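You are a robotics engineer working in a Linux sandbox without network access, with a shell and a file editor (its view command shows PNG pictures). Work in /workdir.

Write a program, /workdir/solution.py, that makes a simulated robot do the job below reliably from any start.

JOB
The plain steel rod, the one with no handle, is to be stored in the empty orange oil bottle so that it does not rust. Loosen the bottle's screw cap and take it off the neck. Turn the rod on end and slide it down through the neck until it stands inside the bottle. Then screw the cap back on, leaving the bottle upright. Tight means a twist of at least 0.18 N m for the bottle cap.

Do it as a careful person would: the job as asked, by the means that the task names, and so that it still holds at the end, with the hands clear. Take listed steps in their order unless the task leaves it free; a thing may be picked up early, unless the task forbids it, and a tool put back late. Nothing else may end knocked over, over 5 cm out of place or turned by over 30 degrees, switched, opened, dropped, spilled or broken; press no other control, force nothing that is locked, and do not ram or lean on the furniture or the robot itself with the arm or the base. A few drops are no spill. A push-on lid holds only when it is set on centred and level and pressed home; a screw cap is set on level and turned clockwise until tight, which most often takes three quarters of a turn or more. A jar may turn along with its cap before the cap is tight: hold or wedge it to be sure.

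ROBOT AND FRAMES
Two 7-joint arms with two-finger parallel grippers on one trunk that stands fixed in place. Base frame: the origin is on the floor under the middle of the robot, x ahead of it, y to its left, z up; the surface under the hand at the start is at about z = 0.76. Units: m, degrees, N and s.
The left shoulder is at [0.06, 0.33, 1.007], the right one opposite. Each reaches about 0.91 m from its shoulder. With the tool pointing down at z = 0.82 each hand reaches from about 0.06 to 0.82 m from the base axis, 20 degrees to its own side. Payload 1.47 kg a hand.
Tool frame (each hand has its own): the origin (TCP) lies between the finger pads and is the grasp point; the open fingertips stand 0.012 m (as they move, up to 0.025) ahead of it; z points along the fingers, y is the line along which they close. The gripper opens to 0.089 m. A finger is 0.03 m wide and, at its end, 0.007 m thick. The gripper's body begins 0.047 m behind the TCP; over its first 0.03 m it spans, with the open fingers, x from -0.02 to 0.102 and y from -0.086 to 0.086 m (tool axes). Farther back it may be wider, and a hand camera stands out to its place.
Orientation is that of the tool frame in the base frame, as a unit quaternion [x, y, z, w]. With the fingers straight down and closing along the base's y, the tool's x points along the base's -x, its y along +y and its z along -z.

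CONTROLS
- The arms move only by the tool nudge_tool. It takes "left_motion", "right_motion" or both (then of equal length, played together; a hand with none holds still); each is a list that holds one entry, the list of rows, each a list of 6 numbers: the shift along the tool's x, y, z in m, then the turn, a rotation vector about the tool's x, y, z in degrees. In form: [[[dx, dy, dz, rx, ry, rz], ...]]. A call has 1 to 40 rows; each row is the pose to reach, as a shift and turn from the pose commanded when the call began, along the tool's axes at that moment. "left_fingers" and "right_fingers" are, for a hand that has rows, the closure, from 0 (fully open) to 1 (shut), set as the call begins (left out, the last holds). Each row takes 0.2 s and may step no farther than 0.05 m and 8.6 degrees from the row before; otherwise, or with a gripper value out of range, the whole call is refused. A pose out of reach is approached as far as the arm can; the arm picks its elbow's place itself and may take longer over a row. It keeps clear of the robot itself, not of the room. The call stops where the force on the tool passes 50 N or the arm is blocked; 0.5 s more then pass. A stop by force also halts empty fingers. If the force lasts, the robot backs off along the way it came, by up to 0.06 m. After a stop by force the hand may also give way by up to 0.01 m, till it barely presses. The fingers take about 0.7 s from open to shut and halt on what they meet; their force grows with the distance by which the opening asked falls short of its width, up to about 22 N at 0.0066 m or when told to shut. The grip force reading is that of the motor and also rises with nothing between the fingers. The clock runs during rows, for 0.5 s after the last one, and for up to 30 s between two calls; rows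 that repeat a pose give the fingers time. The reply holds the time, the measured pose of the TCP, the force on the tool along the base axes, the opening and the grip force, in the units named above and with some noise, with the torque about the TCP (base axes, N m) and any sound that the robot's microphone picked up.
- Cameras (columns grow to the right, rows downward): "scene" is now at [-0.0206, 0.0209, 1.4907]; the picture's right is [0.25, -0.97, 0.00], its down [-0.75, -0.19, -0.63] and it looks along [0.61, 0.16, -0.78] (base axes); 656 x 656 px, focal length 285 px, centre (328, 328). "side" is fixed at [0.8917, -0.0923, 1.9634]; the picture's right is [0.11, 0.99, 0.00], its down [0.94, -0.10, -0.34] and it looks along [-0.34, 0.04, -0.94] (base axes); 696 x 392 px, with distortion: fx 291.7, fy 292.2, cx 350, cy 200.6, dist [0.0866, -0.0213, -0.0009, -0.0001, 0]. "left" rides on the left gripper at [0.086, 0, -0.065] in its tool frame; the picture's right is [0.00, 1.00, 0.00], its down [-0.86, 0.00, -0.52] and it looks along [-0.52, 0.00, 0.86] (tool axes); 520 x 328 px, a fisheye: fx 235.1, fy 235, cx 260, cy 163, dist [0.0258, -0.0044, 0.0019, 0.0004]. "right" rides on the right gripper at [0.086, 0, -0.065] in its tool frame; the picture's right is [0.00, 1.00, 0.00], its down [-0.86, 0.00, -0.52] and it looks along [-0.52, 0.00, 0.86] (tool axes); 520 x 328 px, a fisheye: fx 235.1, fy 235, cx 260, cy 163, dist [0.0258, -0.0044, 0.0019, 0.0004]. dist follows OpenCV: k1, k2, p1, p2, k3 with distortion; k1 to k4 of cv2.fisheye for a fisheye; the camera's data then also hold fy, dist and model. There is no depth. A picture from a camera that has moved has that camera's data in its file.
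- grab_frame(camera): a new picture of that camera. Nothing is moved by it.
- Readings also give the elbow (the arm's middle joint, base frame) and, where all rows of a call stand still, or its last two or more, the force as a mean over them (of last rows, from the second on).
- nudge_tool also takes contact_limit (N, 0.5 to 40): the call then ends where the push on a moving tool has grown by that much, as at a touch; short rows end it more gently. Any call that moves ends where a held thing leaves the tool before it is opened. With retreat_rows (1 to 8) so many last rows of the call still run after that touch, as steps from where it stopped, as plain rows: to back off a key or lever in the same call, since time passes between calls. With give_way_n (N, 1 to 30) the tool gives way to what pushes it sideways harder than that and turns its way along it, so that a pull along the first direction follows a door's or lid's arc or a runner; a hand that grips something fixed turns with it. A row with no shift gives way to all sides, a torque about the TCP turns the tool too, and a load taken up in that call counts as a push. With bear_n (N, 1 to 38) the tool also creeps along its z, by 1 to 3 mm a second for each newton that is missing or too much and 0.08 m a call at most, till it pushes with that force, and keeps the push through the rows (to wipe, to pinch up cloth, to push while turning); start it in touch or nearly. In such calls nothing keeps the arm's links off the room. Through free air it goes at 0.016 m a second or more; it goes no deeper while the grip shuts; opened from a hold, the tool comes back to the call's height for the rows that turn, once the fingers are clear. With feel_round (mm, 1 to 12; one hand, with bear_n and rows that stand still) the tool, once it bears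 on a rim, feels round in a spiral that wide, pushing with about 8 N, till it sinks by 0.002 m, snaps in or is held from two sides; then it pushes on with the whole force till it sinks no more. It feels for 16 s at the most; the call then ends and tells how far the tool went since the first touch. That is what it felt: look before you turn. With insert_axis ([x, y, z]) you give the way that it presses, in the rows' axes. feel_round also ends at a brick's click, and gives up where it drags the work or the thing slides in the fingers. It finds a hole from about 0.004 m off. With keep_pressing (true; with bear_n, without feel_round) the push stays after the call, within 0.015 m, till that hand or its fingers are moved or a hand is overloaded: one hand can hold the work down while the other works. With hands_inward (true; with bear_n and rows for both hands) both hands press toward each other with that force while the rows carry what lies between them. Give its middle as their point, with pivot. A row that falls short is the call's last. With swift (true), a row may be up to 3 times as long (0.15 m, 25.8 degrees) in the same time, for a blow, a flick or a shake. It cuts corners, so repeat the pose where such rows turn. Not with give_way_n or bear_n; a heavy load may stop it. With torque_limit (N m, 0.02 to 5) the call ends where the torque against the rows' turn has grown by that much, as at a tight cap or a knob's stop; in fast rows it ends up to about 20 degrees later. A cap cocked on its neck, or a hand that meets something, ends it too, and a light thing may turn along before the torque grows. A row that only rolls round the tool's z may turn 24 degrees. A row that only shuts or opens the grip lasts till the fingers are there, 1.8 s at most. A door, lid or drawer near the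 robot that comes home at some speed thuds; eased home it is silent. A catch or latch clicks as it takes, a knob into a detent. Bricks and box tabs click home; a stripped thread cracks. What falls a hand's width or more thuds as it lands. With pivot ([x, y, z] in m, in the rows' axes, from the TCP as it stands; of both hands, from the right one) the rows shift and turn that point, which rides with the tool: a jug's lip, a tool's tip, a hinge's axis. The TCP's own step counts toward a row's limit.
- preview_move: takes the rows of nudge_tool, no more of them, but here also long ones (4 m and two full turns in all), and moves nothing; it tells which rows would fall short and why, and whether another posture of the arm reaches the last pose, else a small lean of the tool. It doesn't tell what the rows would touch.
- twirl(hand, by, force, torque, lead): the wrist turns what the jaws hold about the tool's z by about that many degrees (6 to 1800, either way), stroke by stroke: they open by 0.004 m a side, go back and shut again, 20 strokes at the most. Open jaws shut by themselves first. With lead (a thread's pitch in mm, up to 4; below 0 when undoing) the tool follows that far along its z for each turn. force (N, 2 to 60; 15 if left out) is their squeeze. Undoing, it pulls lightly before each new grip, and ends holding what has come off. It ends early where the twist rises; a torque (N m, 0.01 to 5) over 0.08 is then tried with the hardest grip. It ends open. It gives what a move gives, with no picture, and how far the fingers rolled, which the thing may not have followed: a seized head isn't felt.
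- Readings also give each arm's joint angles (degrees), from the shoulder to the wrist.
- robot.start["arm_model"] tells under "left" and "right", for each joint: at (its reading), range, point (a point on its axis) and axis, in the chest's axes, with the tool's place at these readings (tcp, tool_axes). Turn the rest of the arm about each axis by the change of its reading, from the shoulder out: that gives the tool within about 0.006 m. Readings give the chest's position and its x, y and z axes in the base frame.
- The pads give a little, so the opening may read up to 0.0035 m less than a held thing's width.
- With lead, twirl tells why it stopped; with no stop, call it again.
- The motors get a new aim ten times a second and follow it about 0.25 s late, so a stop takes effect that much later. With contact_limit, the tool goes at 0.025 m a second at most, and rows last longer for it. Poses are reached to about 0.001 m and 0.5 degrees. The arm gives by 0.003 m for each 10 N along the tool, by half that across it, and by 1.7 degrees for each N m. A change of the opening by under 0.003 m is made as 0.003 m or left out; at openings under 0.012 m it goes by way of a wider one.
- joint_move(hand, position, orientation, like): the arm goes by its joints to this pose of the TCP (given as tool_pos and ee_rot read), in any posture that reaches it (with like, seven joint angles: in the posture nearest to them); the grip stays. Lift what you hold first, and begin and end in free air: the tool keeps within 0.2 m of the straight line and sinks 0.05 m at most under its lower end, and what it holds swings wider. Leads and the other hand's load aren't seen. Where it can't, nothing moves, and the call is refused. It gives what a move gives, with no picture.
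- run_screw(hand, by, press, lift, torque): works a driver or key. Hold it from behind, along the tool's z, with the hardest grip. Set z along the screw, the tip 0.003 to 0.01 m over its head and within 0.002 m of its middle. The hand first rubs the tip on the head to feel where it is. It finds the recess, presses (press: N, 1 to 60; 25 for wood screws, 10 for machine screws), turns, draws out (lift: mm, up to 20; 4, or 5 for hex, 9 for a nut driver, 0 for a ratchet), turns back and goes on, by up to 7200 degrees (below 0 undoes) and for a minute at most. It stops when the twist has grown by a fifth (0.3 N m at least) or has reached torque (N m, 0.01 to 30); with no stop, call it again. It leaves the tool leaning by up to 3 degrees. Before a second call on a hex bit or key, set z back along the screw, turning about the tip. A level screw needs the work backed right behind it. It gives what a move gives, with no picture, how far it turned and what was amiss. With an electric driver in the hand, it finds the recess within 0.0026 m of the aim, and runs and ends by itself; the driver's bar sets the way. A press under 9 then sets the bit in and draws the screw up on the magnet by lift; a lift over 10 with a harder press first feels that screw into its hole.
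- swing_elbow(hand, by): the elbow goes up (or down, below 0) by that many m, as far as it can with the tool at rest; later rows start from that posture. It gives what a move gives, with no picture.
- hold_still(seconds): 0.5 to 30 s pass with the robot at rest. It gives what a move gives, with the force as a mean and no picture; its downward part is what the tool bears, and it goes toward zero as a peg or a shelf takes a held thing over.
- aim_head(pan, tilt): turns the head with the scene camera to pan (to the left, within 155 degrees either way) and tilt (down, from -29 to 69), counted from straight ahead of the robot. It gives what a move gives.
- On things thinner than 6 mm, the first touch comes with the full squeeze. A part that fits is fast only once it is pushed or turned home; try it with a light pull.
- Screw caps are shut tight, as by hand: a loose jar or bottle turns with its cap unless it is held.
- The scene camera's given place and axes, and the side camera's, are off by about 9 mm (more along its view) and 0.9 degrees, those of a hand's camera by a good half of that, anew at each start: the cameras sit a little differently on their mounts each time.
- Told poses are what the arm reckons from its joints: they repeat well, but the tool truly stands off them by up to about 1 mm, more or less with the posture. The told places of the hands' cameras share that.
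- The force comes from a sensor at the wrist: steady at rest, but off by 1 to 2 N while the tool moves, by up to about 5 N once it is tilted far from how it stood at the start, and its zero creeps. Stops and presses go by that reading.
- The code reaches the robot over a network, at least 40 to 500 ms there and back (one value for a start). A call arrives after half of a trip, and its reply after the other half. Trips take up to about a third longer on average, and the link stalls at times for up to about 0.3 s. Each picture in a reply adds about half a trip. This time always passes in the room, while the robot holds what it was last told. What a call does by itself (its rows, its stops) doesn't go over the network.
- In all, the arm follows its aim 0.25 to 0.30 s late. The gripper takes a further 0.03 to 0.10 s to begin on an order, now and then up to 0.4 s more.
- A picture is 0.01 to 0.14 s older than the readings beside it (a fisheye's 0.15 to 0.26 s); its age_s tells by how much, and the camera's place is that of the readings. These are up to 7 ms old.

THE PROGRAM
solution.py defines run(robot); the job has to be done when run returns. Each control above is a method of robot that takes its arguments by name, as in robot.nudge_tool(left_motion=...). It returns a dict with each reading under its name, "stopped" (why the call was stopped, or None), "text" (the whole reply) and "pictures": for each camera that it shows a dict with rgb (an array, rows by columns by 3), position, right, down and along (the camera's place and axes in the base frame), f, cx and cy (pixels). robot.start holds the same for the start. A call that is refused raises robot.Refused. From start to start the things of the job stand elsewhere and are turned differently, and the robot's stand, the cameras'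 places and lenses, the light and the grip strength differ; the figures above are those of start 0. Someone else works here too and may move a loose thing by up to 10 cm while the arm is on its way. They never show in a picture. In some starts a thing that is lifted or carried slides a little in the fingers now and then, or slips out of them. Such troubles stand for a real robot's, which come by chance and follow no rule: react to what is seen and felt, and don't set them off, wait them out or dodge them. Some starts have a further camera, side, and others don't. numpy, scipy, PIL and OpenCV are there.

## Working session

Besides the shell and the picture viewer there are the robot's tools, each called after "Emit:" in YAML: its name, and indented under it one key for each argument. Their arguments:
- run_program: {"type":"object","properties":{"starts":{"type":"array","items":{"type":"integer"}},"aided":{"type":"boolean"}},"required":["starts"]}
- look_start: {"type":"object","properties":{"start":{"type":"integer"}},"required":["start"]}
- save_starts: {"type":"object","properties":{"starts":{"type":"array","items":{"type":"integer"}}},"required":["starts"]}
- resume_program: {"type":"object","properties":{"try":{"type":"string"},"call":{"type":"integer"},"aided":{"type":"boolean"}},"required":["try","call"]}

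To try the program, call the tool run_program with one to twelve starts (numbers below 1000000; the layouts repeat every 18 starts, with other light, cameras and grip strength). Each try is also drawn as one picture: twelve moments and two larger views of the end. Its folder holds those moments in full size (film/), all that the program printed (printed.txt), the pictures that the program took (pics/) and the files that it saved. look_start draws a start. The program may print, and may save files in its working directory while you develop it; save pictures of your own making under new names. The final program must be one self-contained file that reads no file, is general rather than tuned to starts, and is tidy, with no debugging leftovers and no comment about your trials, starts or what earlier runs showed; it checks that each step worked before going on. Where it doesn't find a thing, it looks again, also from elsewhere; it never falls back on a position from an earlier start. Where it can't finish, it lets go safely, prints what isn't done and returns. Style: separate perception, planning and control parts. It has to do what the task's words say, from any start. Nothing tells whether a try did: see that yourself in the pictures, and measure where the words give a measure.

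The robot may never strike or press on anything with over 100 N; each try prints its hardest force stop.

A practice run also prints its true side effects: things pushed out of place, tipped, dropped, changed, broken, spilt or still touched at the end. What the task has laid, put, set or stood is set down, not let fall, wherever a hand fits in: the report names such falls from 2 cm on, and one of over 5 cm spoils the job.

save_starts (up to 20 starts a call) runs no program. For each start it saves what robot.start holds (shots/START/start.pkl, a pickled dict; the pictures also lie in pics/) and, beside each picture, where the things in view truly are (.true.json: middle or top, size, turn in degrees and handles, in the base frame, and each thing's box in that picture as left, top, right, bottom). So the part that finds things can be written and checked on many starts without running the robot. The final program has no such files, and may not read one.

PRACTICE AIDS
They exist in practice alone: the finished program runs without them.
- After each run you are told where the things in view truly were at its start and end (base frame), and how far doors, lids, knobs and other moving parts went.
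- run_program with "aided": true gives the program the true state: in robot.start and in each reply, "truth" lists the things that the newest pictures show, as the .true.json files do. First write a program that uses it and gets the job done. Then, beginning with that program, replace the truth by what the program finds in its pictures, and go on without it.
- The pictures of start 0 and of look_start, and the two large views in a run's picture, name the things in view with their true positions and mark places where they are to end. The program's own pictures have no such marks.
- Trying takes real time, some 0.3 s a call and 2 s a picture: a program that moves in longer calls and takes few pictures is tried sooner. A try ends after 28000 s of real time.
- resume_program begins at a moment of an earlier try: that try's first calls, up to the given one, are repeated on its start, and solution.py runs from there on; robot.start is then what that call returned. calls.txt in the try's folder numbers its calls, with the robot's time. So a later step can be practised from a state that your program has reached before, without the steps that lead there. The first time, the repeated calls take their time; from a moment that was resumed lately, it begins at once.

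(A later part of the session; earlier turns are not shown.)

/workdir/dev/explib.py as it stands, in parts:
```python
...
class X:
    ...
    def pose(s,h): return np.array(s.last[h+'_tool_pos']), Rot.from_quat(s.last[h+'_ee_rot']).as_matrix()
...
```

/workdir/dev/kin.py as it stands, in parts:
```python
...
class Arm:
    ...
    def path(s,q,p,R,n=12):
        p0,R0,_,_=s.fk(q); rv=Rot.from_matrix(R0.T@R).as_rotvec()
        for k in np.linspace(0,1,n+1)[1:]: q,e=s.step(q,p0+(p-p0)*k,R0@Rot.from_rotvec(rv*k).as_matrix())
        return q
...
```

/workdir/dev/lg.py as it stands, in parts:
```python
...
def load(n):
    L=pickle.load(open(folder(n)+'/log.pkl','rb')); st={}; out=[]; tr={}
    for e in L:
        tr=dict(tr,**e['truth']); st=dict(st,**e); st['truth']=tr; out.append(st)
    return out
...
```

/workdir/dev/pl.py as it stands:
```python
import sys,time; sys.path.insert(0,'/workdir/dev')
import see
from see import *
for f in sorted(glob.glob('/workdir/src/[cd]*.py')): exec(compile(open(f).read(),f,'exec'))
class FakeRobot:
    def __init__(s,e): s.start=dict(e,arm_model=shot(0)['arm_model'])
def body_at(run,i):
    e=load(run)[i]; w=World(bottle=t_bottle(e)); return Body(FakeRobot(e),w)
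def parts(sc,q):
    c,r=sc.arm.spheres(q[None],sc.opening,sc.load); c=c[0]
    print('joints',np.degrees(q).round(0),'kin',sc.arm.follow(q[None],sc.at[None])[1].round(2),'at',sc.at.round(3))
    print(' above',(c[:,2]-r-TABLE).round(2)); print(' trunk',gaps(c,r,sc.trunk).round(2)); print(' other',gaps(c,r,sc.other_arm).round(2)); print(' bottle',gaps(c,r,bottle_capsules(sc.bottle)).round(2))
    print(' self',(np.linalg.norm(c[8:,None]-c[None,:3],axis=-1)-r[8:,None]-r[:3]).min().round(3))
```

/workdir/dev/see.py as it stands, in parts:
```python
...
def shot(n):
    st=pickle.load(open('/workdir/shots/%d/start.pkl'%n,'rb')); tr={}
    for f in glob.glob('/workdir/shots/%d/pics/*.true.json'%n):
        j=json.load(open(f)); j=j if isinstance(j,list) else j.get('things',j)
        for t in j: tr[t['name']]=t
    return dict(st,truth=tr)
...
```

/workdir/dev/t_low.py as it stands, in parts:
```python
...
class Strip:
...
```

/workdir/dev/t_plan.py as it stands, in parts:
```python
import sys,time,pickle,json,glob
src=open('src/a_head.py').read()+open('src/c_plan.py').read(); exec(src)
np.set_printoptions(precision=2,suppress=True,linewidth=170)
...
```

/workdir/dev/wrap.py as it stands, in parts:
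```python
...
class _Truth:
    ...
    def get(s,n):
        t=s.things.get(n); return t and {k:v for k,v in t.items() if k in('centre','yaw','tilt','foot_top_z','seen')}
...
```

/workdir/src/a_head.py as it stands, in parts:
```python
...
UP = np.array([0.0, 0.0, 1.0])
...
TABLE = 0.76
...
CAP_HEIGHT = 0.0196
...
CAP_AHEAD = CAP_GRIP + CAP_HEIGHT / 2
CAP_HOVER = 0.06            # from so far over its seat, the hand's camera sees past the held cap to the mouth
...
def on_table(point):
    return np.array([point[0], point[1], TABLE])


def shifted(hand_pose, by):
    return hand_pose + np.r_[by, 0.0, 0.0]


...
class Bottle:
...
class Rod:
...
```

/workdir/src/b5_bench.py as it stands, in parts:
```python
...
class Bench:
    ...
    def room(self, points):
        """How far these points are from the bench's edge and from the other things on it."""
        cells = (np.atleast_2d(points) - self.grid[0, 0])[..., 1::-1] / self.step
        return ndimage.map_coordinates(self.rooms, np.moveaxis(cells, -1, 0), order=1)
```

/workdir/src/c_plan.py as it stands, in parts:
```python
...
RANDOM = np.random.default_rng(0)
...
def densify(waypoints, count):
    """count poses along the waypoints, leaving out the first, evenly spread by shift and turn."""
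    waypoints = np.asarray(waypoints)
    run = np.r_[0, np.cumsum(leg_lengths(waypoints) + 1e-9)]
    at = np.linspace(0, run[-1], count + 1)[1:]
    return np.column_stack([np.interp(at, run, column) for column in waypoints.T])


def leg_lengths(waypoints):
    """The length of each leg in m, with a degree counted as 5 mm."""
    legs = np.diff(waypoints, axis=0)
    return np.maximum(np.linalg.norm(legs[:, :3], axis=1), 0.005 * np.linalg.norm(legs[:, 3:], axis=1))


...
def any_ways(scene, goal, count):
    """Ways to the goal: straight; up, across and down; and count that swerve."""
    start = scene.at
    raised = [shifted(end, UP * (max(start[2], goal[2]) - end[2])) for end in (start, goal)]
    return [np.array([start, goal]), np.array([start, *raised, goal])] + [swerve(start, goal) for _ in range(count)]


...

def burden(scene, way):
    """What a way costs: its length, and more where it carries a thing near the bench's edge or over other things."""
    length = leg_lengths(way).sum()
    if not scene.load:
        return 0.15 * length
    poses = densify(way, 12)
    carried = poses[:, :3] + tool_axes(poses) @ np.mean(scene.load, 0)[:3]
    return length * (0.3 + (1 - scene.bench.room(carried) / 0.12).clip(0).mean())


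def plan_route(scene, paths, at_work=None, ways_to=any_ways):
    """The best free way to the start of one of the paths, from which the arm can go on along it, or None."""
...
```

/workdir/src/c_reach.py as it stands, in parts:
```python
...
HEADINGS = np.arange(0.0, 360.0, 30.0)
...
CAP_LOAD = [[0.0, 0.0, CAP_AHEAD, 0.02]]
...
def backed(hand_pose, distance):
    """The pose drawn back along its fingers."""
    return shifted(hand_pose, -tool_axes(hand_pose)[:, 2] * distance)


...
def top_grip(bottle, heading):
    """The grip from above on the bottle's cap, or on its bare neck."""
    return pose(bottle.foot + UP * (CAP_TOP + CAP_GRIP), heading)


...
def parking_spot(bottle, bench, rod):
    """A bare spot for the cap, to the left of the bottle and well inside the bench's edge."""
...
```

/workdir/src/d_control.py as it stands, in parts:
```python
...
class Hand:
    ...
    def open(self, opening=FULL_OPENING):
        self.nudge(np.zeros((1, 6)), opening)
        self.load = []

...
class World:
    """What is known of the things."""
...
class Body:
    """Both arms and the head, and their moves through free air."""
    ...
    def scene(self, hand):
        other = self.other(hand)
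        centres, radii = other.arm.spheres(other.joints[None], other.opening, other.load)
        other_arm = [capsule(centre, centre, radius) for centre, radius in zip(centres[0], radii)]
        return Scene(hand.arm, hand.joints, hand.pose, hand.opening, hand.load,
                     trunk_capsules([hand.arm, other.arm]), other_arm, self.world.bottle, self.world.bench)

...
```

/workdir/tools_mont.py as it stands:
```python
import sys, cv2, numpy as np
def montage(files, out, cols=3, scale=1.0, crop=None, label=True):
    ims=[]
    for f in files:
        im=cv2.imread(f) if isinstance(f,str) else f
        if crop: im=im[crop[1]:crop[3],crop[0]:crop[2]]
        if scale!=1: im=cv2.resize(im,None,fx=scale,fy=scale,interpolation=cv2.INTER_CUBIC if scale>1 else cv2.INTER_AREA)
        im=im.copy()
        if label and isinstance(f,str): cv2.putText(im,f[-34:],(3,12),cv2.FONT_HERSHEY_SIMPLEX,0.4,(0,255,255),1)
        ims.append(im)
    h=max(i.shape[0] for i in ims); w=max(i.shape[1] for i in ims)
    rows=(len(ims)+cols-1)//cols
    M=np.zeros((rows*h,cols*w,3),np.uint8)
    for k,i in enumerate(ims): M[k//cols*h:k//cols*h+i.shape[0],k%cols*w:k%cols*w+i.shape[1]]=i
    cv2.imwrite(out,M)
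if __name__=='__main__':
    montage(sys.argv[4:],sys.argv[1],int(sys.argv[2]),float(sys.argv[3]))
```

```bash
cd /workdir && for f in runs/02[1239]_*/log.txt; do grep -A2 "set_cap_down$" $f | grep plan_route | head -1 | sed 's/.*plan_route: //' | cut -c1-190; done; echo; for f in runs/02[1239]_*/log.txt; do grep -A1 "seat_cap$" $f | grep plan_route | head -1 | sed 's/.*plan_route: //' | cut -c1-190; done; cat src/b5_bench.py
```

```text
margin 0.43 len 1.70 [[0.31, 0.21, 1.03, -170.24, 90.37], [0.38, 0.37, 0.98, -206.45, 90.25], [0.37, 0.41, 0.92, -288.81, 90.0], [0.38, 0.4, 0.83, -510.0, 90.0]] | 
margin 0.49 len 0.43 [[0.39, 0.08, 1.03, 109.95, 90.03], [0.39, 0.09, 1.1, 91.57, 90.02], [0.37, 0.19, 1.03, 87.65, 90.01], [0.36, 0.27, 0.83, 60.0, 90.0]] | 
margin 0.49 len 0.46 [[0.44, 0.13, 1.03, 120.0, 89.9], [0.44, 0.13, 1.1, 97.92, 89.92], [0.41, 0.23, 1.03, 93.21, 89.96], [0.38, 0.32, 0.83, 60.0, 90.0]] | 
margin 0.49 len 0.43 [[0.35, -0.05, 1.03, 100.23, 89.77], [0.36, -0.01, 1.1, 100.23, 89.82], [0.41, 0.03, 0.99, 73.1, 89.91], [0.38, 0.13, 0.83, 30.0, 90.0]] | 
margin 0.40 len 0.46 [[0.39, -0.15, 1.03, 127.02, 89.85], [0.39, -0.14, 1.1, 102.36, 89.87], [0.38, -0.04, 1.03, 97.1, 89.94], [0.38, 0.04, 0.83, 60.0, 90.0]] | 
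margin 0.40 len 0.46 [[0.39, -0.15, 1.03, 126.61, 90.1], [0.39, -0.14, 1.1, 102.1, 90.09], [0.38, -0.04, 1.03, 96.87, 90.04], [0.38, 0.04, 0.83, 60.0, 90.0]] | 
margin 0.47 len 0.32 [[0.35, -0.05, 1.03, 100.14, 90.34], [0.34, -0.02, 1.06, 96.87, 90.15], [0.38, 0.06, 0.97, 71.06, 90.02], [0.38, 0.13, 0.83, 60.0, 90.0]] | 
margin 0.49 len 0.36 [[0.44, 0.27, 1.03, 140.01, 90.0], [0.44, 0.26, 1.06, 140.01, 90.0], [0.39, 0.31, 1.03, 143.67, 90.0], [0.38, 0.45, 0.83, 150.0, 90.0]] | 
margin 0.44 len 0.63 [[0.47, -0.03, 1.03, 144.62, 90.07], [0.47, 0.08, 1.1, 117.22, 90.04], [0.48, 0.07, 1.01, 60.0, 90.01], [0.42, 0.16, 0.83, 60.0, 90.0]] | 
margin 0.49 len 0.43 [[0.28, -0.05, 1.03, 89.68, 89.76], [0.37, -0.04, 1.11, 69.65, 89.8], [0.36, 0.03, 1.04, 63.9, 89.97], [0.37, 0.09, 0.83, 60.0, 90.0]] | 
margin 0.49 len 0.34 [[0.32, 0.22, 1.03, 9.76, 90.23], [0.37, 0.22, 1.04, 9.76, 90.23], [0.37, 0.39, 0.9, 0.0, 90.03], [0.38, 0.41, 0.83, 0.0, 90.0]] | 
margin 0.47 len 0.32 [[0.35, -0.05, 1.03, 100.23, 90.29], [0.34, -0.02, 1.06, 96.95, 90.13], [0.38, 0.06, 0.97, 71.09, 90.02], [0.38, 0.13, 0.83, 60.0, 90.0]] | 
margin 0.49 len 0.36 [[0.44, 0.27, 1.03, 140.38, 89.85], [0.44, 0.26, 1.06, 140.38, 89.98], [0.39, 0.31, 1.03, 143.89, 89.99], [0.38, 0.46, 0.83, 150.0, 90.0]] | 
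margin 0.37 len 0.40 [[0.47, -0.03, 1.03, 150.09, 90.22], [0.47, 0.03, 1.07, 126.72, 90.1], [0.42, 0.1, 0.93, 113.46, 90.0], [0.42, 0.16, 0.83, 90.0, 90.0]] | 
margin 0.47 len 0.32 [[0.35, -0.05, 1.03, 100.3, 90.29], [0.34, -0.02, 1.06, 97.01, 90.13], [0.38, 0.06, 0.97, 71.11, 90.02], [0.38, 0.13, 0.83, 60.0, 90.0]] | 
margin 0.49 len 0.70 [[0.39, -0.15, 1.03, 126.77, 90.26], [0.45, -0.15, 1.07, 106.94, 90.12], [0.4, 0.04, 0.95, 11.86, 90.12], [0.38, 0.04, 0.83, 0.0, 90.0]] | 
margin 0.49 len 0.46 [[0.39, 0.03, 1.03, 109.79, 90.12], [0.41, 0.02, 1.08, 109.79, 90.12], [0.43, 0.19, 1.05, 112.82, 90.01], [0.43, 0.22, 0.83, 120.0, 90.0]] | 
margin 0.38 len 1.38 [[0.33, 0.2, 1.03, -169.79, 90.1], [0.35, 0.22, 1.03, -169.79, 90.1], [0.4, 0.35, 1.07, -179.09, 90.01], [0.38, 0.39, 0.83, -420.0, 90.0]] | 
margin 0.49 len 1.92 [[0.31, 0.21, 1.03, -161.47, 90.39], [0.38, 0.36, 1.08, -161.47, 90.03], [0.39, 0.4, 0.96, -440.0, 90.0], [0.38, 0.4, 0.83, -510.0, 90.0]] | 
margin 0.49 len 0.37 [[0.39, 0.08, 1.03, 109.95, 89.78], [0.39, 0.13, 1.09, 100.75, 89.78], [0.38, 0.23, 0.94, 90.51, 89.97], [0.36, 0.27, 0.83, 90.0, 90.0]] | 
margin 0.49 len 0.39 [[0.44, 0.13, 1.03, 119.84, 90.0], [0.44, 0.13, 1.05, 119.84, 90.0], [0.38, 0.26, 1.05, 117.7, 90.0], [0.38, 0.32, 0.83, 90.0, 90.0]] | 
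margin 0.47 len 0.32 [[0.35, -0.05, 1.03, 99.98, 90.03], [0.35, -0.02, 1.06, 96.72, 90.01], [0.38, 0.06, 0.97, 71.02, 90.0], [0.38, 0.13, 0.83, 60.0, 90.0]] | 
margin 0.49 len 0.36 [[0.44, 0.27, 1.03, 140.23, 89.72], [0.44, 0.26, 1.06, 140.23, 89.97], [0.39, 0.31, 1.03, 143.8, 89.97], [0.38, 0.46, 0.83, 150.0, 90.0]] | 
margin 0.33 len 0.31 [[0.47, -0.03, 1.03, 144.25, 89.96], [0.49, -0.01, 1.04, 144.59, 89.96], [0.47, 0.05, 0.98, 148.8, 89.97], [0.42, 0.16, 0.83, 150.0, 90.0]] | 
margin 0.49 len 0.39 [[0.28, -0.05, 1.03, 90.16, 89.92], [0.31, -0.05, 1.09, 90.12, 89.92], [0.35, 0.07, 1.01, 90.06, 89.98], [0.36, 0.1, 0.83, 90.0, 90.0]] | 
margin 0.49 len 0.34 [[0.32, 0.22, 1.03, 11.94, 90.61], [0.34, 0.26, 1.06, 11.94, 90.56], [0.36, 0.35, 1.0, 0.0, 90.29], [0.38, 0.41, 0.83, 0.0, 90.0]] | 

margin 0.58 len 0.42 [[0.38, 0.4, 0.83, -149.84, 89.97], [0.38, 0.4, 1.04, -149.84, 89.97], [0.31, 0.21, 1.04, -120.0, 90.0], [0.31, 0.21, 1.04, -120.0, 90.0]] | 
margin 0.60 len 0.41 [[0.36, 0.27, 0.83, -120.0, 90.18], [0.36, 0.27, 1.04, -120.0, 90.18], [0.39, 0.08, 1.04, -150.0, 90.0], [0.39, 0.08, 1.04, -150.0, 90.0]] | 
margin 0.58 len 0.41 [[0.38, 0.32, 0.83, -119.59, 89.59], [0.38, 0.32, 1.04, -119.59, 89.59], [0.44, 0.13, 1.04, -150.0, 90.0], [0.44, 0.13, 1.04, -150.0, 90.0]] | 
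margin 0.57 len 0.40 [[0.38, 0.13, 0.83, -60.16, 90.34], [0.38, 0.13, 1.04, -60.16, 90.34], [0.35, -0.05, 1.04, -90.0, 90.0], [0.35, -0.05, 1.04, -90.0, 90.0]] | 
margin 0.63 len 0.51 [[0.38, 0.04, 0.83, -120.0, 89.79], [0.38, 0.04, 1.04, -120.0, 89.79], [0.39, -0.15, 1.04, -60.0, 90.0], [0.39, -0.15, 1.04, -60.0, 90.0]] | 
margin 0.63 len 0.51 [[0.38, 0.04, 0.83, -120.41, 90.16], [0.38, 0.04, 1.04, -120.41, 90.16], [0.39, -0.15, 1.04, -180.0, 90.0], [0.39, -0.15, 1.04, -180.0, 90.0]] | 
margin 0.58 len 0.40 [[0.38, 0.14, 0.83, -60.0, 90.1], [0.38, 0.14, 1.04, -60.0, 90.1], [0.35, -0.05, 1.04, -90.0, 90.0], [0.35, -0.05, 1.04, -90.0, 90.0]] | 
margin 0.58 len 0.41 [[0.42, 0.15, 0.83, -119.74, 90.06], [0.42, 0.15, 1.04, -119.74, 90.06], [0.47, -0.03, 1.04, -150.0, 90.0], [0.47, -0.03, 1.04, -150.0, 90.0]] | 
margin 0.56 len 0.38 [[0.37, 0.09, 0.83, 90.08, 89.76], [0.37, 0.09, 1.04, 90.08, 89.76], [0.28, -0.05, 1.04, 60.0, 90.0], [0.28, -0.05, 1.04, 60.0, 90.0]] | 
margin 0.60 len 0.41 [[0.38, 0.41, 0.83, -149.87, 89.95], [0.38, 0.41, 1.04, -149.87, 89.95], [0.32, 0.22, 1.04, -120.0, 90.0], [0.32, 0.22, 1.04, -120.0, 90.0]] | 
margin 0.59 len 0.41 [[0.38, 0.46, 0.83, -120.25, 90.1], [0.38, 0.46, 1.04, -120.25, 90.1], [0.44, 0.27, 1.04, -120.0, 90.0], [0.44, 0.27, 1.04, -120.0, 90.0]] | 
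margin 0.63 len 0.51 [[0.42, 0.16, 0.83, -29.8, 89.75], [0.42, 0.16, 1.04, -29.8, 89.75], [0.47, -0.03, 1.04, 30.0, 90.0], [0.47, -0.03, 1.04, 30.0, 90.0]] | 
margin 0.56 len 0.39 [[0.38, 0.13, 0.83, -60.26, 90.0], [0.38, 0.13, 1.04, -60.26, 90.0], [0.35, -0.05, 1.04, -90.0, 90.0], [0.35, -0.05, 1.04, -90.0, 90.0]] | 
margin 0.59 len 0.41 [[0.38, 0.05, 0.83, -120.0, 90.14], [0.38, 0.05, 1.04, -120.0, 90.14], [0.39, -0.15, 1.04, -150.0, 90.0], [0.39, -0.15, 1.04, -150.0, 90.0]] | 
margin 0.59 len 0.41 [[0.43, 0.22, 0.83, -30.02, 89.97], [0.43, 0.22, 1.04, -30.02, 89.97], [0.39, 0.03, 1.04, -0.0, 90.0], [0.39, 0.03, 1.04, -0.0, 90.0]] | 
margin 0.58 len 0.41 [[0.39, 0.38, 0.83, -179.88, 90.34], [0.39, 0.38, 1.04, -179.88, 90.34], [0.33, 0.2, 1.04, -150.0, 90.0], [0.33, 0.2, 1.04, -150.0, 90.0]] | 
margin 0.59 len 0.42 [[0.38, 0.4, 0.83, 120.0, 90.36], [0.38, 0.4, 1.04, 120.0, 90.36], [0.31, 0.21, 1.04, 120.0, 90.0], [0.31, 0.21, 1.04, 120.0, 90.0]] | 
margin 0.58 len 0.41 [[0.36, 0.27, 0.83, -120.0, 90.0], [0.36, 0.27, 1.04, -120.0, 90.0], [0.39, 0.08, 1.04, -150.0, 90.0], [0.39, 0.08, 1.04, -150.0, 90.0]] | 
margin 0.58 len 0.41 [[0.38, 0.32, 0.83, -119.9, 90.21], [0.38, 0.32, 1.04, -119.9, 90.21], [0.44, 0.13, 1.04, -150.0, 90.0], [0.44, 0.13, 1.04, -150.0, 90.0]] | 
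margin 0.57 len 0.40 [[0.38, 0.13, 0.83, -60.1, 89.65], [0.38, 0.13, 1.04, -60.1, 89.65], [0.35, -0.05, 1.04, -60.0, 90.0], [0.35, -0.05, 1.04, -60.0, 90.0]] | 
margin 0.60 len 0.41 [[0.38, 0.46, 0.83, -120.1, 89.9], [0.38, 0.46, 1.04, -120.1, 89.9], [0.44, 0.27, 1.04, -150.0, 90.0], [0.44, 0.27, 1.04, -150.0, 90.0]] | 
margin 0.59 len 0.41 [[0.42, 0.16, 0.83, -30.16, 90.3], [0.42, 0.16, 1.04, -30.16, 90.3], [0.48, -0.03, 1.04, -0.0, 90.0], [0.48, -0.03, 1.04, -0.0, 90.0]] | 
margin 0.56 len 0.38 [[0.36, 0.1, 0.83, 60.41, 89.93], [0.36, 0.1, 1.04, 60.41, 89.93], [0.29, -0.05, 1.04, 30.0, 90.0], [0.29, -0.05, 1.04, 30.0, 90.0]] | 
margin 0.58 len 0.42 [[0.38, 0.42, 0.83, -149.73, 90.33], [0.38, 0.42, 1.04, -149.73, 90.33], [0.32, 0.22, 1.04, -180.0, 90.0], [0.32, 0.22, 1.04, -180.0, 90.0]] | 


# ----------------------------------------------------------------------------------------------------------------
# Perception: the bench
# ----------------------------------------------------------------------------------------------------------------

class Bench:
    """Where the bench's top is bare, from several views. The bottle's own place counts as bare."""

    def __init__(self, views, bottle):
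        self.step = 0.005
        self.grid = level_grid(WORK_AREA, (0.35, 0.7), self.step)
        bare, seen = np.zeros((2, *self.grid.shape[:2]))
        for view in views:
            colours, shown = view.chart(self.grid)
            colours, rays = blur(colours, 0.7), self.grid - view.position
            shown &= -rays[..., 2] > 0.45 * np.linalg.norm(rays, axis=-1)
            shown &= sample(behind_bottle(view, bottle, True, 6), view.project(self.grid)) < 0.5
            tint = colours / (colours.sum(-1, keepdims=True) + 1)
            light = shown & pale(colours)
            bare += light & (np.abs(tint - np.median(tint[light], 0)).sum(-1) < 0.08)
            seen += shown
        bare = (bare > 0) & (bare >= 0.4 * seen) | (bottle.distance(self.grid) < 0.025)
        parts, _ = ndimage.label(bare)
        bare = parts == np.bincount(parts[bare]).argmax()
        self.rooms = ndimage.distance_transform_edt(np.pad(bare, 1))[1:-1, 1:-1] * self.step

    def room(self, points):
        """How far these points are from the bench's edge and from the other things on it."""
        cells = (np.atleast_2d(points) - self.grid[0, 0])[..., 1::-1] / self.step
        return ndimage.map_coordinates(self.rooms, np.moveaxis(cells, -1, 0), order=1)
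```

```bash
cd /workdir && cat dev/t_low2.py | head -50; cat dev/wrap.py | head -70; cat > /tmp/a.py <<'E'
import pickle,numpy as np
np.set_printoptions(precision=0,suppress=True,linewidth=200)
import glob
for f in sorted(glob.glob('runs/02[1239]_*/log.pkl')):
    L=pickle.load(open(f,'rb'))
    i=[i for i,e in enumerate(L) if e['call']=='twirl'][0]
    print(f[5:-8],np.array(L[i-1]['left_joint angles']),np.array(L[i]['left_joint angles']),[l for l in L[i].get('text','').split('\n') if 'roll' in l or 'strokes' in l][:2])
print(pickle.load(open('shots/0/start.pkl','rb'))['arm_model']['left']['range'])
E
python3 /tmp/a.py
```

```text
import sys; sys.path.insert(0,'/workdir/dev')
from t_low import *
rng=np.random.default_rng(int(sys.argv[1])); tally={}
for k in range(60):
    n=SHOTS[k%17]; st=shot(n); b=homed(st,t_bottle(st)); B=b.world.bottle
    while True:
        c=np.array([rng.uniform(.26,.52),B.foot[1]+rng.uniform(-.3,.25),.765]); u=unit(rng.uniform(0,180))*ROD_LENGTH/2; rod=Rod(np.array([c-u,c+u]))
        if B.distance(rod.points).min()>.006: break
    t=time.time(); e=[best_rod_end(b.scene(h),rod,[]) for h in (b.right,b.left)]; t=time.time()-t
    key=('left of' if c[1]>B.foot[1] else 'right of',e[0] is not None,e[1] is not None); tally[key]=tally.get(key,0)+1
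    if e[0] is None: print(n,B.foot[:2].round(2),rod.ends[:,:2].round(2).tolist(),'gap',B.distance(rod.ends).round(2),e,'%.0fs'%t,flush=True)
print(tally)

import pickle as _pk, traceback as _tb
np.set_printoptions(precision=4, suppress=True, linewidth=200)
_MODEL={'left': {'at': [57.25, -41.27, -19.25, 108.76, -13.4, 110.41, -142.22], 'range': [[-175.0, 175.0], [-116.0, 118.0], [-175.0, 175.0], [-3.0, 181.0], [-175.0, 175.0], [-95.0, 178.0], [-175.0, 175.0]], 'point': [[0.06, 0.33, 0.0], [0.06, 0.33, 0.0], [-0.0445, 0.4926, 0.2202], [-0.0098, 0.4706, 0.2529], [0.2342, 0.3041, 0.4428], [0.2342, 0.3041, 0.4428], [0.2941, 0.2575, 0.3457]], 'axis': [[0.0, 0.0, -1.0], [0.8411, 0.5409, 0.0], [0.3568, -0.5548, -0.7516], [0.66, 0.7191, -0.2175], [-0.7408, 0.5746, -0.348], [0.613, 0.7901, -0.0003], [0.0008, -0.0002, 1.0]], 'slides': [False, False, False, False, False, False, False], 'tcp': [0.294, 0.2576, 0.1959], 'tool_axes': [[-1.0, 0.0004, 0.0008], [0.0004, 1.0, 0.0002], [-0.0008, 0.0002, -1.0]]}, 'right': {'at': [108.02, -36.13, -80.27, 90.57, -35.73, 95.19, -153.77], 'range': [[-175.0, 175.0], [-116.0, 118.0], [-175.0, 175.0], [-3.0, 181.0], [-175.0, 175.0], [-95.0, 178.0], [-175.0, 175.0]], 'point': [[0.06, -0.33, 0.0], [0.06, -0.33, 0.0], [0.1134, -0.4943, 0.2367], [0.1604, -0.4715, 0.2419], [0.4812, -0.3638, 0.3359], [0.4812, -0.3638, 0.3359], [0.5495, -0.3302, 0.239]], 'axis': [[0.0, 0.0, 1.0], [-0.951, -0.3093, 0.0], [0.1823, -0.5607, 0.8077], [-0.4069, 0.7048, 0.5811], [0.8932, 0.4401, 0.0916], [-0.442, 0.897, -0.0006], [0.0013, 0.0, -1.0]], 'slides': [False, False, False, False, False, False, False], 'tcp': [0.5497, -0.3302, 0.0892], 'tool_axes': [[-1.0, 0.0, -0.0013], [0.0, 1.0, 0.0], [0.0013, 0.0, -1.0]]}}
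class _Truth:
    things={}; tag='start'; log=[]; t=0; lastpos={}
    def get(s,n):
        t=s.things.get(n); return t and {k:v for k,v in t.items() if k in('centre','yaw','tilt','foot_top_z','seen')}
    def bottle(s):
        t=s.things['oil bottle']; return Bottle(np.array([*t['centre'][:2],0.76]),t['yaw'])
    def rod(s):
        t=s.things['steel rod']; c=np.array(t['centre']); u=unit(float(t['yaw']))*ROD_LENGTH/2; return Rod(np.array([c-u,c+u]))
T=_Truth()
def TAG(t): T.tag=t
_LOG=[]
def LOG(*a): _LOG.append(' '.join(map(str,('[%.0f]'%T.t,)+a)))
class _Proxy:
    def __init__(s,r): s.r=r; s.start=dict(r.start); s.start.setdefault('arm_model',_MODEL); s.Refused=r.Refused; s.note('start',{},r.start)
    def note(s,name,kw,rep):
        T.t=rep.get('t',T.t)
        for t in rep.get('truth') or []: T.things[t['name']]=dict(t,seen=T.t)
        e={k:v for k,v in rep.items() if k not in('pictures','truth','text')}
        e['truth']={t['name']:t for t in rep.get('truth') or [] if t['name'] in('oil bottle','bottle cap','steel rod')}
        e['pictures']={c:dict({k:v for k,v in p.items() if k!='rgb'},png=cv2.imencode('.png',np.ascontiguousarray(p['rgb']))[1].tobytes()) for c,p in rep.get('pictures',{}).items()}
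        e['call']=name; e['tag']=T.tag; T.log.append(e)
        tail=[l for l in rep.get('text','').split('\n') if ': [' not in l and not l.startswith(('t:','left_','right_','taken'))]
        tail=[l[:100] for l in tail if 'as much as was asked' not in l and 'amount asked' not in l]
        if tail and name not in('start','twirl'): LOG('   reply',name,tail)
    def __getattr__(s,name):
        def f(**kw):
            if len(T.log)>900: raise RuntimeError('dev call limit')
            rep=getattr(s.r,name)(**kw); s.note(name,kw,rep); return rep
        return f
import io as _io, contextlib as _cl, functools as _ft, time as _tm
def _err(name,out):
    try:
        if out is None: return 'NONE'
        if isinstance(out,Bottle):
            b=T.bottle(); return 'at %s h%.0f err %s %.1f'%(out.foot[:2].round(3),out.heading,((out.foot-b.foot)[:2]*1000).round(1),wrap(out.heading-b.heading,180))
        if isinstance(out,Rod):
            r=T.rod(); u=(r.ends[1]-r.ends[0])/ROD_LENGTH; d=out.ends.mean(0)-r.ends.mean(0)
            return 'at %s err along %.1f across %.1f turn %.1f'%(out.ends[:,:2].round(3).tolist(),1000*d@u,1000*np.cross(u,d)[2],wrap(heading_of(out.ends[1]-out.ends[0])-heading_of(u)))
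        if name=='find_cap':
            c=T.things['bottle cap']; return 'at %s top %s err %s tilt %s'%(out.middle.round(3),out.top.round(2),(1000*(out.middle-c['centre'])).round(1),c.get('tilt'))
        if name=='find_mouth': return 'err %s'%((out-T.bottle().foot)[:2]*1000).round(1)
    except KeyError: pass
    if isinstance(out,Bottle): return 'at %s h%.0f'%(out.foot[:2].round(3),out.heading)
    if isinstance(out,Rod): return 'at %s'%out.ends[:,:2].round(3).tolist()
    if isinstance(out,Route): return "margin %.2f len %.2f %s"%(out.margin,leg_lengths(out.waypoints).sum(),out.waypoints.round(2).tolist())
    return str(out).replace('array','').replace('\n',' ')
_DEPTH=[0]
def _watch(name):
    f=globals()[name]
    def g(*a,**k):
        buf=_io.StringIO(); _DEPTH[0]+=1
        try:
            with _cl.redirect_stdout(buf): out=f(*a,**k)
        finally: _DEPTH[0]-=1
        if not _DEPTH[0] and not(name=="plan_route" and out and out.margin>.45 and not a[0].load): LOG('     #%d %s: %s | %s'%(len(T.log)-1,name,_err(name,out),buf.getvalue().replace('\n',' ')[:120]))
        return out
    globals()[name]=g
for _n in 'calibrate find_bottle refind_bottle align find_mouth find_cap fit_held_cap cap_height find_rod find_hanging_rod plan_route turn_for_hold best_rod_end shift_aside parking_spot'.split(): _watch(_n)
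def _trace(cls,name):
    f=getattr(cls,name)
    def g(self,*a,**k):
        old=T.tag; T.tag=name
        if cls is Job: LOG('#%d %s'%(len(T.log)-1,name))
        try: return f(self,*a,**k)
        except Failure as e:
            if not hasattr(e,'told'): e.told=1; LOG('FAIL in',name,e,'| cap',T.get('bottle cap'),'rod',T.get('steel rod'))
021_start108 [ 69. -50. -34. 148. -26.  78. -68.] [-42. -67.  45. 144.  41.  93. 172.] []
021_start110 [ 76. -14. -36. 127. -10.  66. -15.] [ 40. -12.  -3. 126.  -1.  66. 147.] []
021_start111 [ 78. -12. -46. 123. -10.  65. -24.] [ 41.  -8. -13. 122.  -2.  66. 150.] []
021_start112 [ 72.   0. -20. 114.  -0.  65.  53.] [ 58.   0.  -6. 113.  -0.  67. 153.] []
021_start115 [ 77.  22. -27.  88.  10.  72. -71.] [ 89.  26. -43.  86.  18.  75. 171.] []
021_start133 [ 77.  23. -27.  87.  11.  72. -72.] [ 89.  26. -44.  86.  18.  75. 170.] []
022_start112 [ 73.   0. -20. 114.   0.  65.  52.] [ 58.  -0.  -6. 114.   0.  66. 152.] []
022_start113 [ 65. -26. -49. 131. -21.  69. -32.] [ 16. -17.  -5. 130.  -2.  66. 151.] []
022_start114 [ 78.  20. -43.  95.  14.  71. -58.] [ 91.  25. -60.  94.  23.  74. 171.] []
022_start116 [  83.   -7.  -23.  121.   -3.   65. -118.] [ 50.  -7.   8. 120.   1.  66. 148.] []
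022_start117 [ 46. -42. -19. 148. -13.  73.   6.] [  0. -42.  18. 146.  12.  75.  20.] []
022_start130 [ 75.   1. -23. 114.   0.  66.  53.] [ 60.  -0.  -8. 114.   0.  66. 153.] []
023_start113 [ 66. -26. -49. 131. -21.  68. -32.] [ 16. -16.  -5. 130.  -2.  66. 152.] []
023_start114 [ 81.  21. -47.  95.  16.  72. -59.] [ 95.  29. -67.  93.  27.  76. 173.] []
023_start130 [ 74.   1. -22. 113.   0.  66.  52.] [ 60.  -0.  -8. 113.   0.  66. 153.] []
023_start133 [ 78.  23. -28.  88.  11.  72. -71.] [ 90.  26. -44.  86.  18.  75. 171.] []
023_start15 [ 76.  -6. -32. 120.  -4.  65. -15.] [ 50.  -5.  -7. 119.  -0.  66. 153.] []
023_start17 [ 73. -45. -37. 144. -26.  76. -69.] [-47. -65.  49. 140.  44.  93. 172.] []
029_start216 [ 46. -42. -16. 148. -12.  73.   8.] [-52. -77.  47. 144.  47. 102. 176.] []
029_start218 [ 73. -14. -33. 127.  -8.  65. -16.] [ 37. -12.  -0. 126.  -0.  66. 147.] []
029_start219 [ 78. -11. -47. 122.  -9.  65. -25.] [ 42.  -8. -14. 122.  -2.  66. 149.] []
029_start220 [ 74.   0. -21. 114.   1.  65.  52.] [ 60.   0.  -7. 113.  -0.  67. 153.] []
029_start221 [ 67. -27. -50. 130. -22.  69. -31.] [ 16. -17.  -6. 130.  -2.  66. 151.] []
029_start222 [ 83.  22. -50.  95.  17.  71. -60.] [ 96.  31. -69.  94.  29.  77. 166.] []
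029_start224 [  82.   -6.  -22.  121.   -3.   65. -118.] [ 50.  -6.   8. 120.   1.  67. 149.] []
029_start225 [ 45. -42. -18. 148. -13.  72.   5.] [ -1. -41.  19. 146.  12.  75.  22.] []
[[-175.0, 175.0], [-116.0, 118.0], [-175.0, 175.0], [-3.0, 181.0], [-175.0, 175.0], [-95.0, 178.0], [-175.0, 175.0]]
```

```bash
cd /workdir && cat dev/t_low.py | head -40; cat dev/lg.py | head -30
```

```text
import sys; sys.path.insert(0,'/workdir/dev')
from pl import *
class Strip:
    def room(s,p):
        p=np.atleast_2d(p); return np.minimum(p[...,0]-.23,.54-p[...,0]).clip(0)
def homed(st,bottle):
    w=World(bottle=bottle,bench=Strip(),capped=False); b=Body(FakeRobot(st),w)
    for h in b.hands:
        home=b.home(h); q=h.arm.solve(np.radians(HOME_POSTURE),home)
        h.readings.update({h.name+'_joint angles':np.degrees(q),h.name+'_tool_pos':home[:3],h.name+'_ee_rot':Rotation.from_matrix(tool_axes(home)).as_quat(),h.name+'_width':.03})
    return b
def trial(b,h,rod,generic=True):
    out=''
    for end in (0,1):
        sc=b.scene(h); grip=rod_grip(rod,end)
        there=plan_route(sc,[[backed(grip,.12),grip,backed(grip,.06)]],'table')
        if not there: out+=' | e%d --'%end; continue
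        ld=replace(sc,joints=there.joints,at=backed(grip,.06),opening=.01,load=ROD_LOAD)
        t=time.time(); lo=plan_route(ld,insertions(sc.arm,sc.bottle),'bottle',low_ways); t=time.time()-t
        out+=' | e%d %.2f low %s %.0fs'%(end,there.margin,'%.2f len %.2f'%(lo.margin,leg_lengths(lo.waypoints).sum()) if lo else 'NONE',t)
        if not lo and generic:
            g=plan_route(ld,insertions(sc.arm,sc.bottle),'bottle'); out+=' gen %s'%(g and round(g.margin,2))
    return out
if __name__=='__main__':
    for n in SHOTS:
        st=shot(n); b=homed(st,t_bottle(st)); rod=t_rod(st)
        print(n,b.world.bottle.foot[:2].round(2),rod.ends.mean(0)[:2].round(2),trial(b,b.right,rod),flush=True)
import pickle,glob,sys,cv2,numpy as np,functools
sys.path.insert(0,'/workdir')
from tools_mont import montage
def folder(n):
    n=str(n)
    if '_' in n:
        a,b=n.split('_'); return '/workdir/runs/%03d_start%s'%(int(a),b)
    return sorted(glob.glob('/workdir/runs/%03d_*'%int(n)))[0]
@functools.lru_cache(8)
def load(n):
    L=pickle.load(open(folder(n)+'/log.pkl','rb')); st={}; out=[]; tr={}
    for e in L:
        tr=dict(tr,**e['truth']); st=dict(st,**e); st['truth']=tr; out.append(st)
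    return out
def rgb(p): return cv2.imdecode(np.frombuffer(p['png'],np.uint8),1)
def pics(n,tags=None,cam=None):
    out=[]
    for i,e in enumerate(load(n)):
        for c,p in e['pictures'].items():
            if (tags is None or e['tag'] in tags or str(i) in tags) and (cam is None or c in cam): out.append((dict(e,i=i,run=n,cam=c),dict(p,rgb=rgb(p))))
    return out
def sheet(items,out,cols=3,scale=1.0):
    ims=[]
    for e,p in items:
        im=cv2.resize(p['rgb'][...,::-1],None,fx=scale,fy=scale,interpolation=cv2.INTER_CUBIC if scale>1 else cv2.INTER_AREA); cv2.putText(im,'%s:%d %s %s t%.0f'%(e['run'],e['i'],e['tag'],e['cam'],e['t']),(3,12),0,0.45,(0,255,255),1); ims.append(im)
    montage(ims,out,cols)
if __name__=='__main__':
    sheet(sum([pics(r,None if sys.argv[2]=='all' else sys.argv[2].split(','),sys.argv[3].split(',')) for r in sys.argv[1].split(',')],[]),'/workdir/v/a.png',int(sys.argv[4]),float(sys.argv[5]))
```

```bash
cd /workdir && cat > dev/t_cap.py <<'E'
import sys; sys.path.insert(0,'/workdir/dev')
from t_low import *
import lg,pl
from scipy.stats import norm
G=plan_route.__globals__
def body_at(run,i):
    e=lg.load(run)[i]; st=shot(int(run.split('_')[1])%18); t=e['truth']['oil bottle']
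    w=World(bottle=Bottle(on_table(t['centre']),t['yaw']),bench=Strip(),capped=False); b=Body(FakeRobot(st),w)
    b.left.readings.update({k:v for k,v in e.items() if k.startswith(('left_','right_'))}); b.left.load=CAP_LOAD
    return b
def loss(way):
    p=densify(way,60); h=p[:,2]-.027-TABLE
    return leg_lengths(way).sum()*norm.cdf(-(p[:,0]-.23)/(.02+.33*h)).mean()
def cases():
    for run in '21_108 21_110 21_112 21_115 22_113 22_114 22_116 22_117 23_15 23_17 29_216 29_219 29_222 29_224'.split():
        L=lg.load(run)
        for tag in ('set_cap_down','seat_cap'):
            i=[i for i,e in enumerate(L) if e['tag']==tag]
            if not i: continue
            b=body_at(run,i[0]-1); B=b.world.bottle
            if tag=='seat_cap':
                yield run,tag,b,[[backed(g,CAP_HOVER),g] for g in [top_grip(B,h) for h in HEADINGS]],'bottle'
            else:
                spot=parking_spot(B,Strip(),Rod(np.zeros((2,3))))
                lows=[backed(pose(spot+UP*CAP_HEIGHT/2,h),CAP_AHEAD) for h in HEADINGS]
                yield run,tag,b,[[shifted(l,UP*.045),l] for l in lows],'table'
if __name__=='__main__':
    tot={}
    for run,tag,b,paths,work in cases():
        t=time.time(); r=plan_route(b.scene(b.left),paths,work,G[sys.argv[1]]); t=time.time()-t
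        tot.setdefault(tag,[]).append(loss(r.waypoints))
        print(run,tag,'m %.2f len %.2f loss %.3f %.1fs'%(r.margin,leg_lengths(r.waypoints).sum(),loss(r.waypoints),t),r.waypoints[:,:4].round(2).tolist() if len(sys.argv)>2 else '')
    print({k:np.mean(v).round(4) for k,v in tot.items()})
E
python3 dev/t_cap.py any_ways
```

```text
21_108 set_cap_down m 0.40 len 1.31 loss 0.022 0.8s 
21_108 seat_cap m 0.58 len 0.42 loss 0.034 0.2s 
21_110 set_cap_down m 0.48 len 0.36 loss 0.012 1.3s 
21_110 seat_cap m 0.60 len 0.41 loss 0.024 0.1s 
21_112 set_cap_down m 0.49 len 0.42 loss 0.025 1.2s 
21_112 seat_cap m 0.57 len 0.40 loss 0.023 0.2s 
21_115 set_cap_down m 0.48 len 0.70 loss 0.041 1.0s 
21_115 seat_cap m 0.63 len 0.51 loss 0.026 0.1s 
22_113 set_cap_down m 0.49 len 0.36 loss 0.008 1.2s 
22_114 set_cap_down m 0.40 len 0.72 loss 0.020 1.0s 
22_114 seat_cap m 0.58 len 0.41 loss 0.006 0.2s 
22_116 set_cap_down m 0.49 len 0.36 loss 0.032 1.3s 
22_116 seat_cap m 0.56 len 0.38 loss 0.038 0.2s 
22_117 set_cap_down m 0.49 len 0.39 loss 0.020 1.5s 
22_117 seat_cap m 0.60 len 0.41 loss 0.030 0.1s 
23_15 set_cap_down m 0.49 len 0.39 loss 0.018 1.1s 
23_15 seat_cap m 0.59 len 0.41 loss 0.010 0.2s 
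23_17 set_cap_down m 0.44 len 1.37 loss 0.080 0.7s 
23_17 seat_cap m 0.58 len 0.41 loss 0.025 0.1s 
29_216 set_cap_down m 0.41 len 1.77 loss 0.075 0.4s 
29_216 seat_cap m 0.59 len 0.42 loss 0.033 0.2s 
29_219 set_cap_down m 0.49 len 0.39 loss 0.010 1.2s 
29_219 seat_cap m 0.58 len 0.41 loss 0.014 0.2s 
29_222 set_cap_down m 0.32 len 0.51 loss 0.026 1.0s 
29_222 seat_cap m 0.59 len 0.41 loss 0.005 0.2s 
29_224 set_cap_down m 0.49 len 0.35 loss 0.034 1.1s 
29_224 seat_cap m 0.56 len 0.38 loss 0.040 0.2s 
{'set_cap_down': np.float64(0.0303), 'seat_cap': np.float64(0.0238)}
```

```bash
cd /workdir && cat > /tmp/e.py <<'E'
import sys; sys.path.insert(0,'dev'); from sub import sub
sub('c_plan.py','''def burden(scene, way):
    """What a way costs: its length, and more where it carries a thing near the bench's edge or over other things."""
''','''def stepped_ways(scene, goal, count):
    """Ways that go level, straight up or down at one spot, and level again. The hand makes its turn while it is low."""
    low, high = sorted([scene.at, goal], key=lambda end: end[2])
    ways = []
    for share in np.linspace(0, 0.7, count + 12):
        spot = low[:2] + (high[:2] - low[:2]) * share + RANDOM.normal(0, 0.08 * share, 2)
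        way = np.array([low, [*spot, low[2], *high[3:]], [*spot, *high[2:]], high])
        ways.append(way if high is goal else way[::-1])
    return ways + any_ways(scene, goal, count)


def burden(scene, way):
    """What a way costs: its length, and more where a load, if it fell, could bounce off the bare part of the bench."""
''')
sub('c_plan.py','''    return length * (0.3 + (1 - scene.bench.room(carried) / 0.12).clip(0).mean())''',
'''    bounce = 0.07 + 0.5 * (carried[:, 2] - TABLE)
    return length * (0.3 + 1.5 * (1 - scene.bench.room(carried) / bounce).clip(0).mean())''')
E
python3 /tmp/e.py; python3 dev/t_cap.py stepped_ways v
```

```text
21_108 set_cap_down m 0.45 len 1.76 loss 0.018 2.3s [[0.31, 0.21, 1.03, -170.24], [0.4, 0.34, 1.03, -170.24], [0.4, 0.34, 0.83, -170.24], [0.36, 0.4, 0.83, -450.0]]
21_108 seat_cap m 0.56 len 0.42 loss 0.034 0.7s [[0.38, 0.4, 0.83, -149.84], [0.38, 0.4, 1.04, -149.84], [0.31, 0.21, 1.04, -120.0], [0.31, 0.21, 1.04, -120.0]]
21_110 set_cap_down m 0.47 len 0.37 loss 0.022 3.3s [[0.39, 0.08, 1.03, 109.95], [0.35, 0.09, 1.07, 117.65], [0.37, 0.26, 0.84, 120.0], [0.38, 0.27, 0.83, 120.0]]
21_110 seat_cap m 0.58 len 0.41 loss 0.024 0.7s [[0.36, 0.27, 0.83, -120.0], [0.36, 0.27, 1.04, -120.0], [0.39, 0.08, 1.04, -150.0], [0.39, 0.08, 1.04, -150.0]]
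21_112 set_cap_down m 0.46 len 0.31 loss 0.015 3.3s [[0.35, -0.05, 1.03, 100.23], [0.35, -0.04, 1.04, 100.23], [0.36, 0.07, 0.98, 104.4], [0.38, 0.13, 0.83, 120.0]]
21_112 seat_cap m 0.55 len 0.40 loss 0.023 0.7s [[0.38, 0.13, 0.83, -60.16], [0.38, 0.13, 1.04, -60.16], [0.35, -0.04, 1.04, -90.0], [0.35, -0.04, 1.04, -90.0]]
21_115 set_cap_down m 0.37 len 0.39 loss 0.018 2.6s [[0.39, -0.15, 1.03, 127.02], [0.38, -0.16, 1.07, 117.03], [0.38, -0.07, 1.06, 116.16], [0.38, 0.04, 0.83, 90.0]]
21_115 seat_cap m 0.55 len 0.40 loss 0.018 0.6s [[0.38, 0.04, 0.83, -120.0], [0.38, 0.04, 1.04, -120.0], [0.39, -0.15, 1.04, -120.0], [0.39, -0.15, 1.04, -120.0]]
22_113 set_cap_down m 0.49 len 0.41 loss 0.012 3.5s [[0.44, 0.27, 1.03, 140.01], [0.44, 0.27, 1.06, 140.01], [0.37, 0.41, 1.0, 132.52], [0.36, 0.44, 0.83, 90.0]]
22_114 set_cap_down m 0.36 len 0.46 loss 0.005 1.5s [[0.47, -0.03, 1.03, 144.62], [0.46, -0.03, 1.06, 112.01], [0.38, 0.09, 0.92, 70.48], [0.36, 0.12, 0.83, 60.0]]
22_114 seat_cap m 0.56 len 0.41 loss 0.006 0.7s [[0.42, 0.15, 0.83, -119.74], [0.42, 0.15, 1.04, -119.74], [0.47, -0.03, 1.04, -90.0], [0.47, -0.03, 1.04, -90.0]]
22_116 set_cap_down m 0.49 len 0.42 loss 0.036 3.5s [[0.28, -0.05, 1.03, 89.68], [0.35, -0.02, 1.1, 106.23], [0.37, -0.05, 1.03, 107.5], [0.37, 0.09, 0.83, 120.0]]
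22_116 seat_cap m 0.55 len 0.38 loss 0.038 0.6s [[0.37, 0.09, 0.83, 90.08], [0.37, 0.09, 1.04, 90.08], [0.28, -0.05, 1.04, 60.0], [0.28, -0.05, 1.04, 60.0]]
22_117 set_cap_down m 0.49 len 0.34 loss 0.017 4.0s [[0.32, 0.22, 1.03, 9.76], [0.35, 0.27, 1.05, 21.52], [0.39, 0.29, 0.95, 22.67], [0.38, 0.41, 0.83, 30.0]]
22_117 seat_cap m 0.58 len 0.41 loss 0.030 0.7s [[0.38, 0.41, 0.83, -149.87], [0.38, 0.41, 1.04, -149.87], [0.32, 0.22, 1.04, -120.0], [0.32, 0.22, 1.04, -120.0]]
23_15 set_cap_down m 0.49 len 0.42 loss 0.020 3.0s [[0.39, 0.03, 1.03, 109.79], [0.38, 0.02, 1.06, 107.51], [0.37, 0.21, 0.98, 64.12], [0.38, 0.22, 0.83, 30.0]]
23_15 seat_cap m 0.57 len 0.41 loss 0.010 0.6s [[0.43, 0.22, 0.83, -30.02], [0.43, 0.22, 1.04, -30.02], [0.39, 0.03, 1.04, -60.0], [0.39, 0.03, 1.04, -60.0]]
23_17 set_cap_down m 0.44 len 1.61 loss 0.013 1.9s [[0.33, 0.2, 1.03, -169.79], [0.42, 0.33, 1.03, -169.79], [0.42, 0.33, 0.83, -169.79], [0.38, 0.39, 0.83, -420.0]]
23_17 seat_cap m 0.57 len 0.41 loss 0.025 0.5s [[0.39, 0.38, 0.83, -179.88], [0.39, 0.38, 1.04, -179.88], [0.33, 0.2, 1.04, -180.0], [0.33, 0.2, 1.04, -180.0]]
29_216 set_cap_down m 0.49 len 1.97 loss 0.019 1.4s [[0.31, 0.21, 1.03, -161.47], [0.4, 0.36, 1.03, -161.47], [0.4, 0.36, 0.83, -161.47], [0.37, 0.4, 0.83, -480.0]]
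29_216 seat_cap m 0.57 len 0.42 loss 0.033 0.6s [[0.38, 0.4, 0.83, 120.0], [0.38, 0.4, 1.04, 120.0], [0.31, 0.21, 1.04, 120.0], [0.31, 0.21, 1.04, 120.0]]
29_219 set_cap_down m 0.49 len 0.35 loss 0.004 3.0s [[0.44, 0.13, 1.03, 119.84], [0.45, 0.13, 1.04, 119.84], [0.42, 0.28, 0.99, 122.92], [0.36, 0.31, 0.83, 150.0]]
29_219 seat_cap m 0.56 len 0.41 loss 0.014 0.6s [[0.38, 0.32, 0.83, -119.9], [0.38, 0.32, 1.04, -119.9], [0.44, 0.13, 1.04, -120.0], [0.44, 0.13, 1.04, -120.0]]
29_222 set_cap_down m 0.33 len 0.50 loss 0.013 2.1s [[0.47, -0.03, 1.03, 144.25], [0.42, -0.07, 1.05, 121.79], [0.35, 0.11, 0.92, 90.51], [0.36, 0.12, 0.83, 60.0]]
29_222 seat_cap m 0.57 len 0.41 loss 0.005 0.6s [[0.42, 0.16, 0.83, -30.16], [0.42, 0.16, 1.04, -30.16], [0.48, -0.03, 1.04, -0.0], [0.48, -0.03, 1.04, -0.0]]
29_224 set_cap_down m 0.49 len 0.34 loss 0.037 2.9s [[0.28, -0.05, 1.03, 90.16], [0.3, -0.05, 1.06, 90.16], [0.36, 0.09, 0.95, 114.95], [0.36, 0.1, 0.83, 120.0]]
29_224 seat_cap m 0.54 len 0.38 loss 0.040 0.6s [[0.36, 0.1, 0.83, 60.41], [0.36, 0.1, 1.04, 60.41], [0.29, -0.05, 1.04, 30.0], [0.29, -0.05, 1.04, 30.0]]
{'set_cap_down': np.float64(0.0177), 'seat_cap': np.float64(0.0232)}
```

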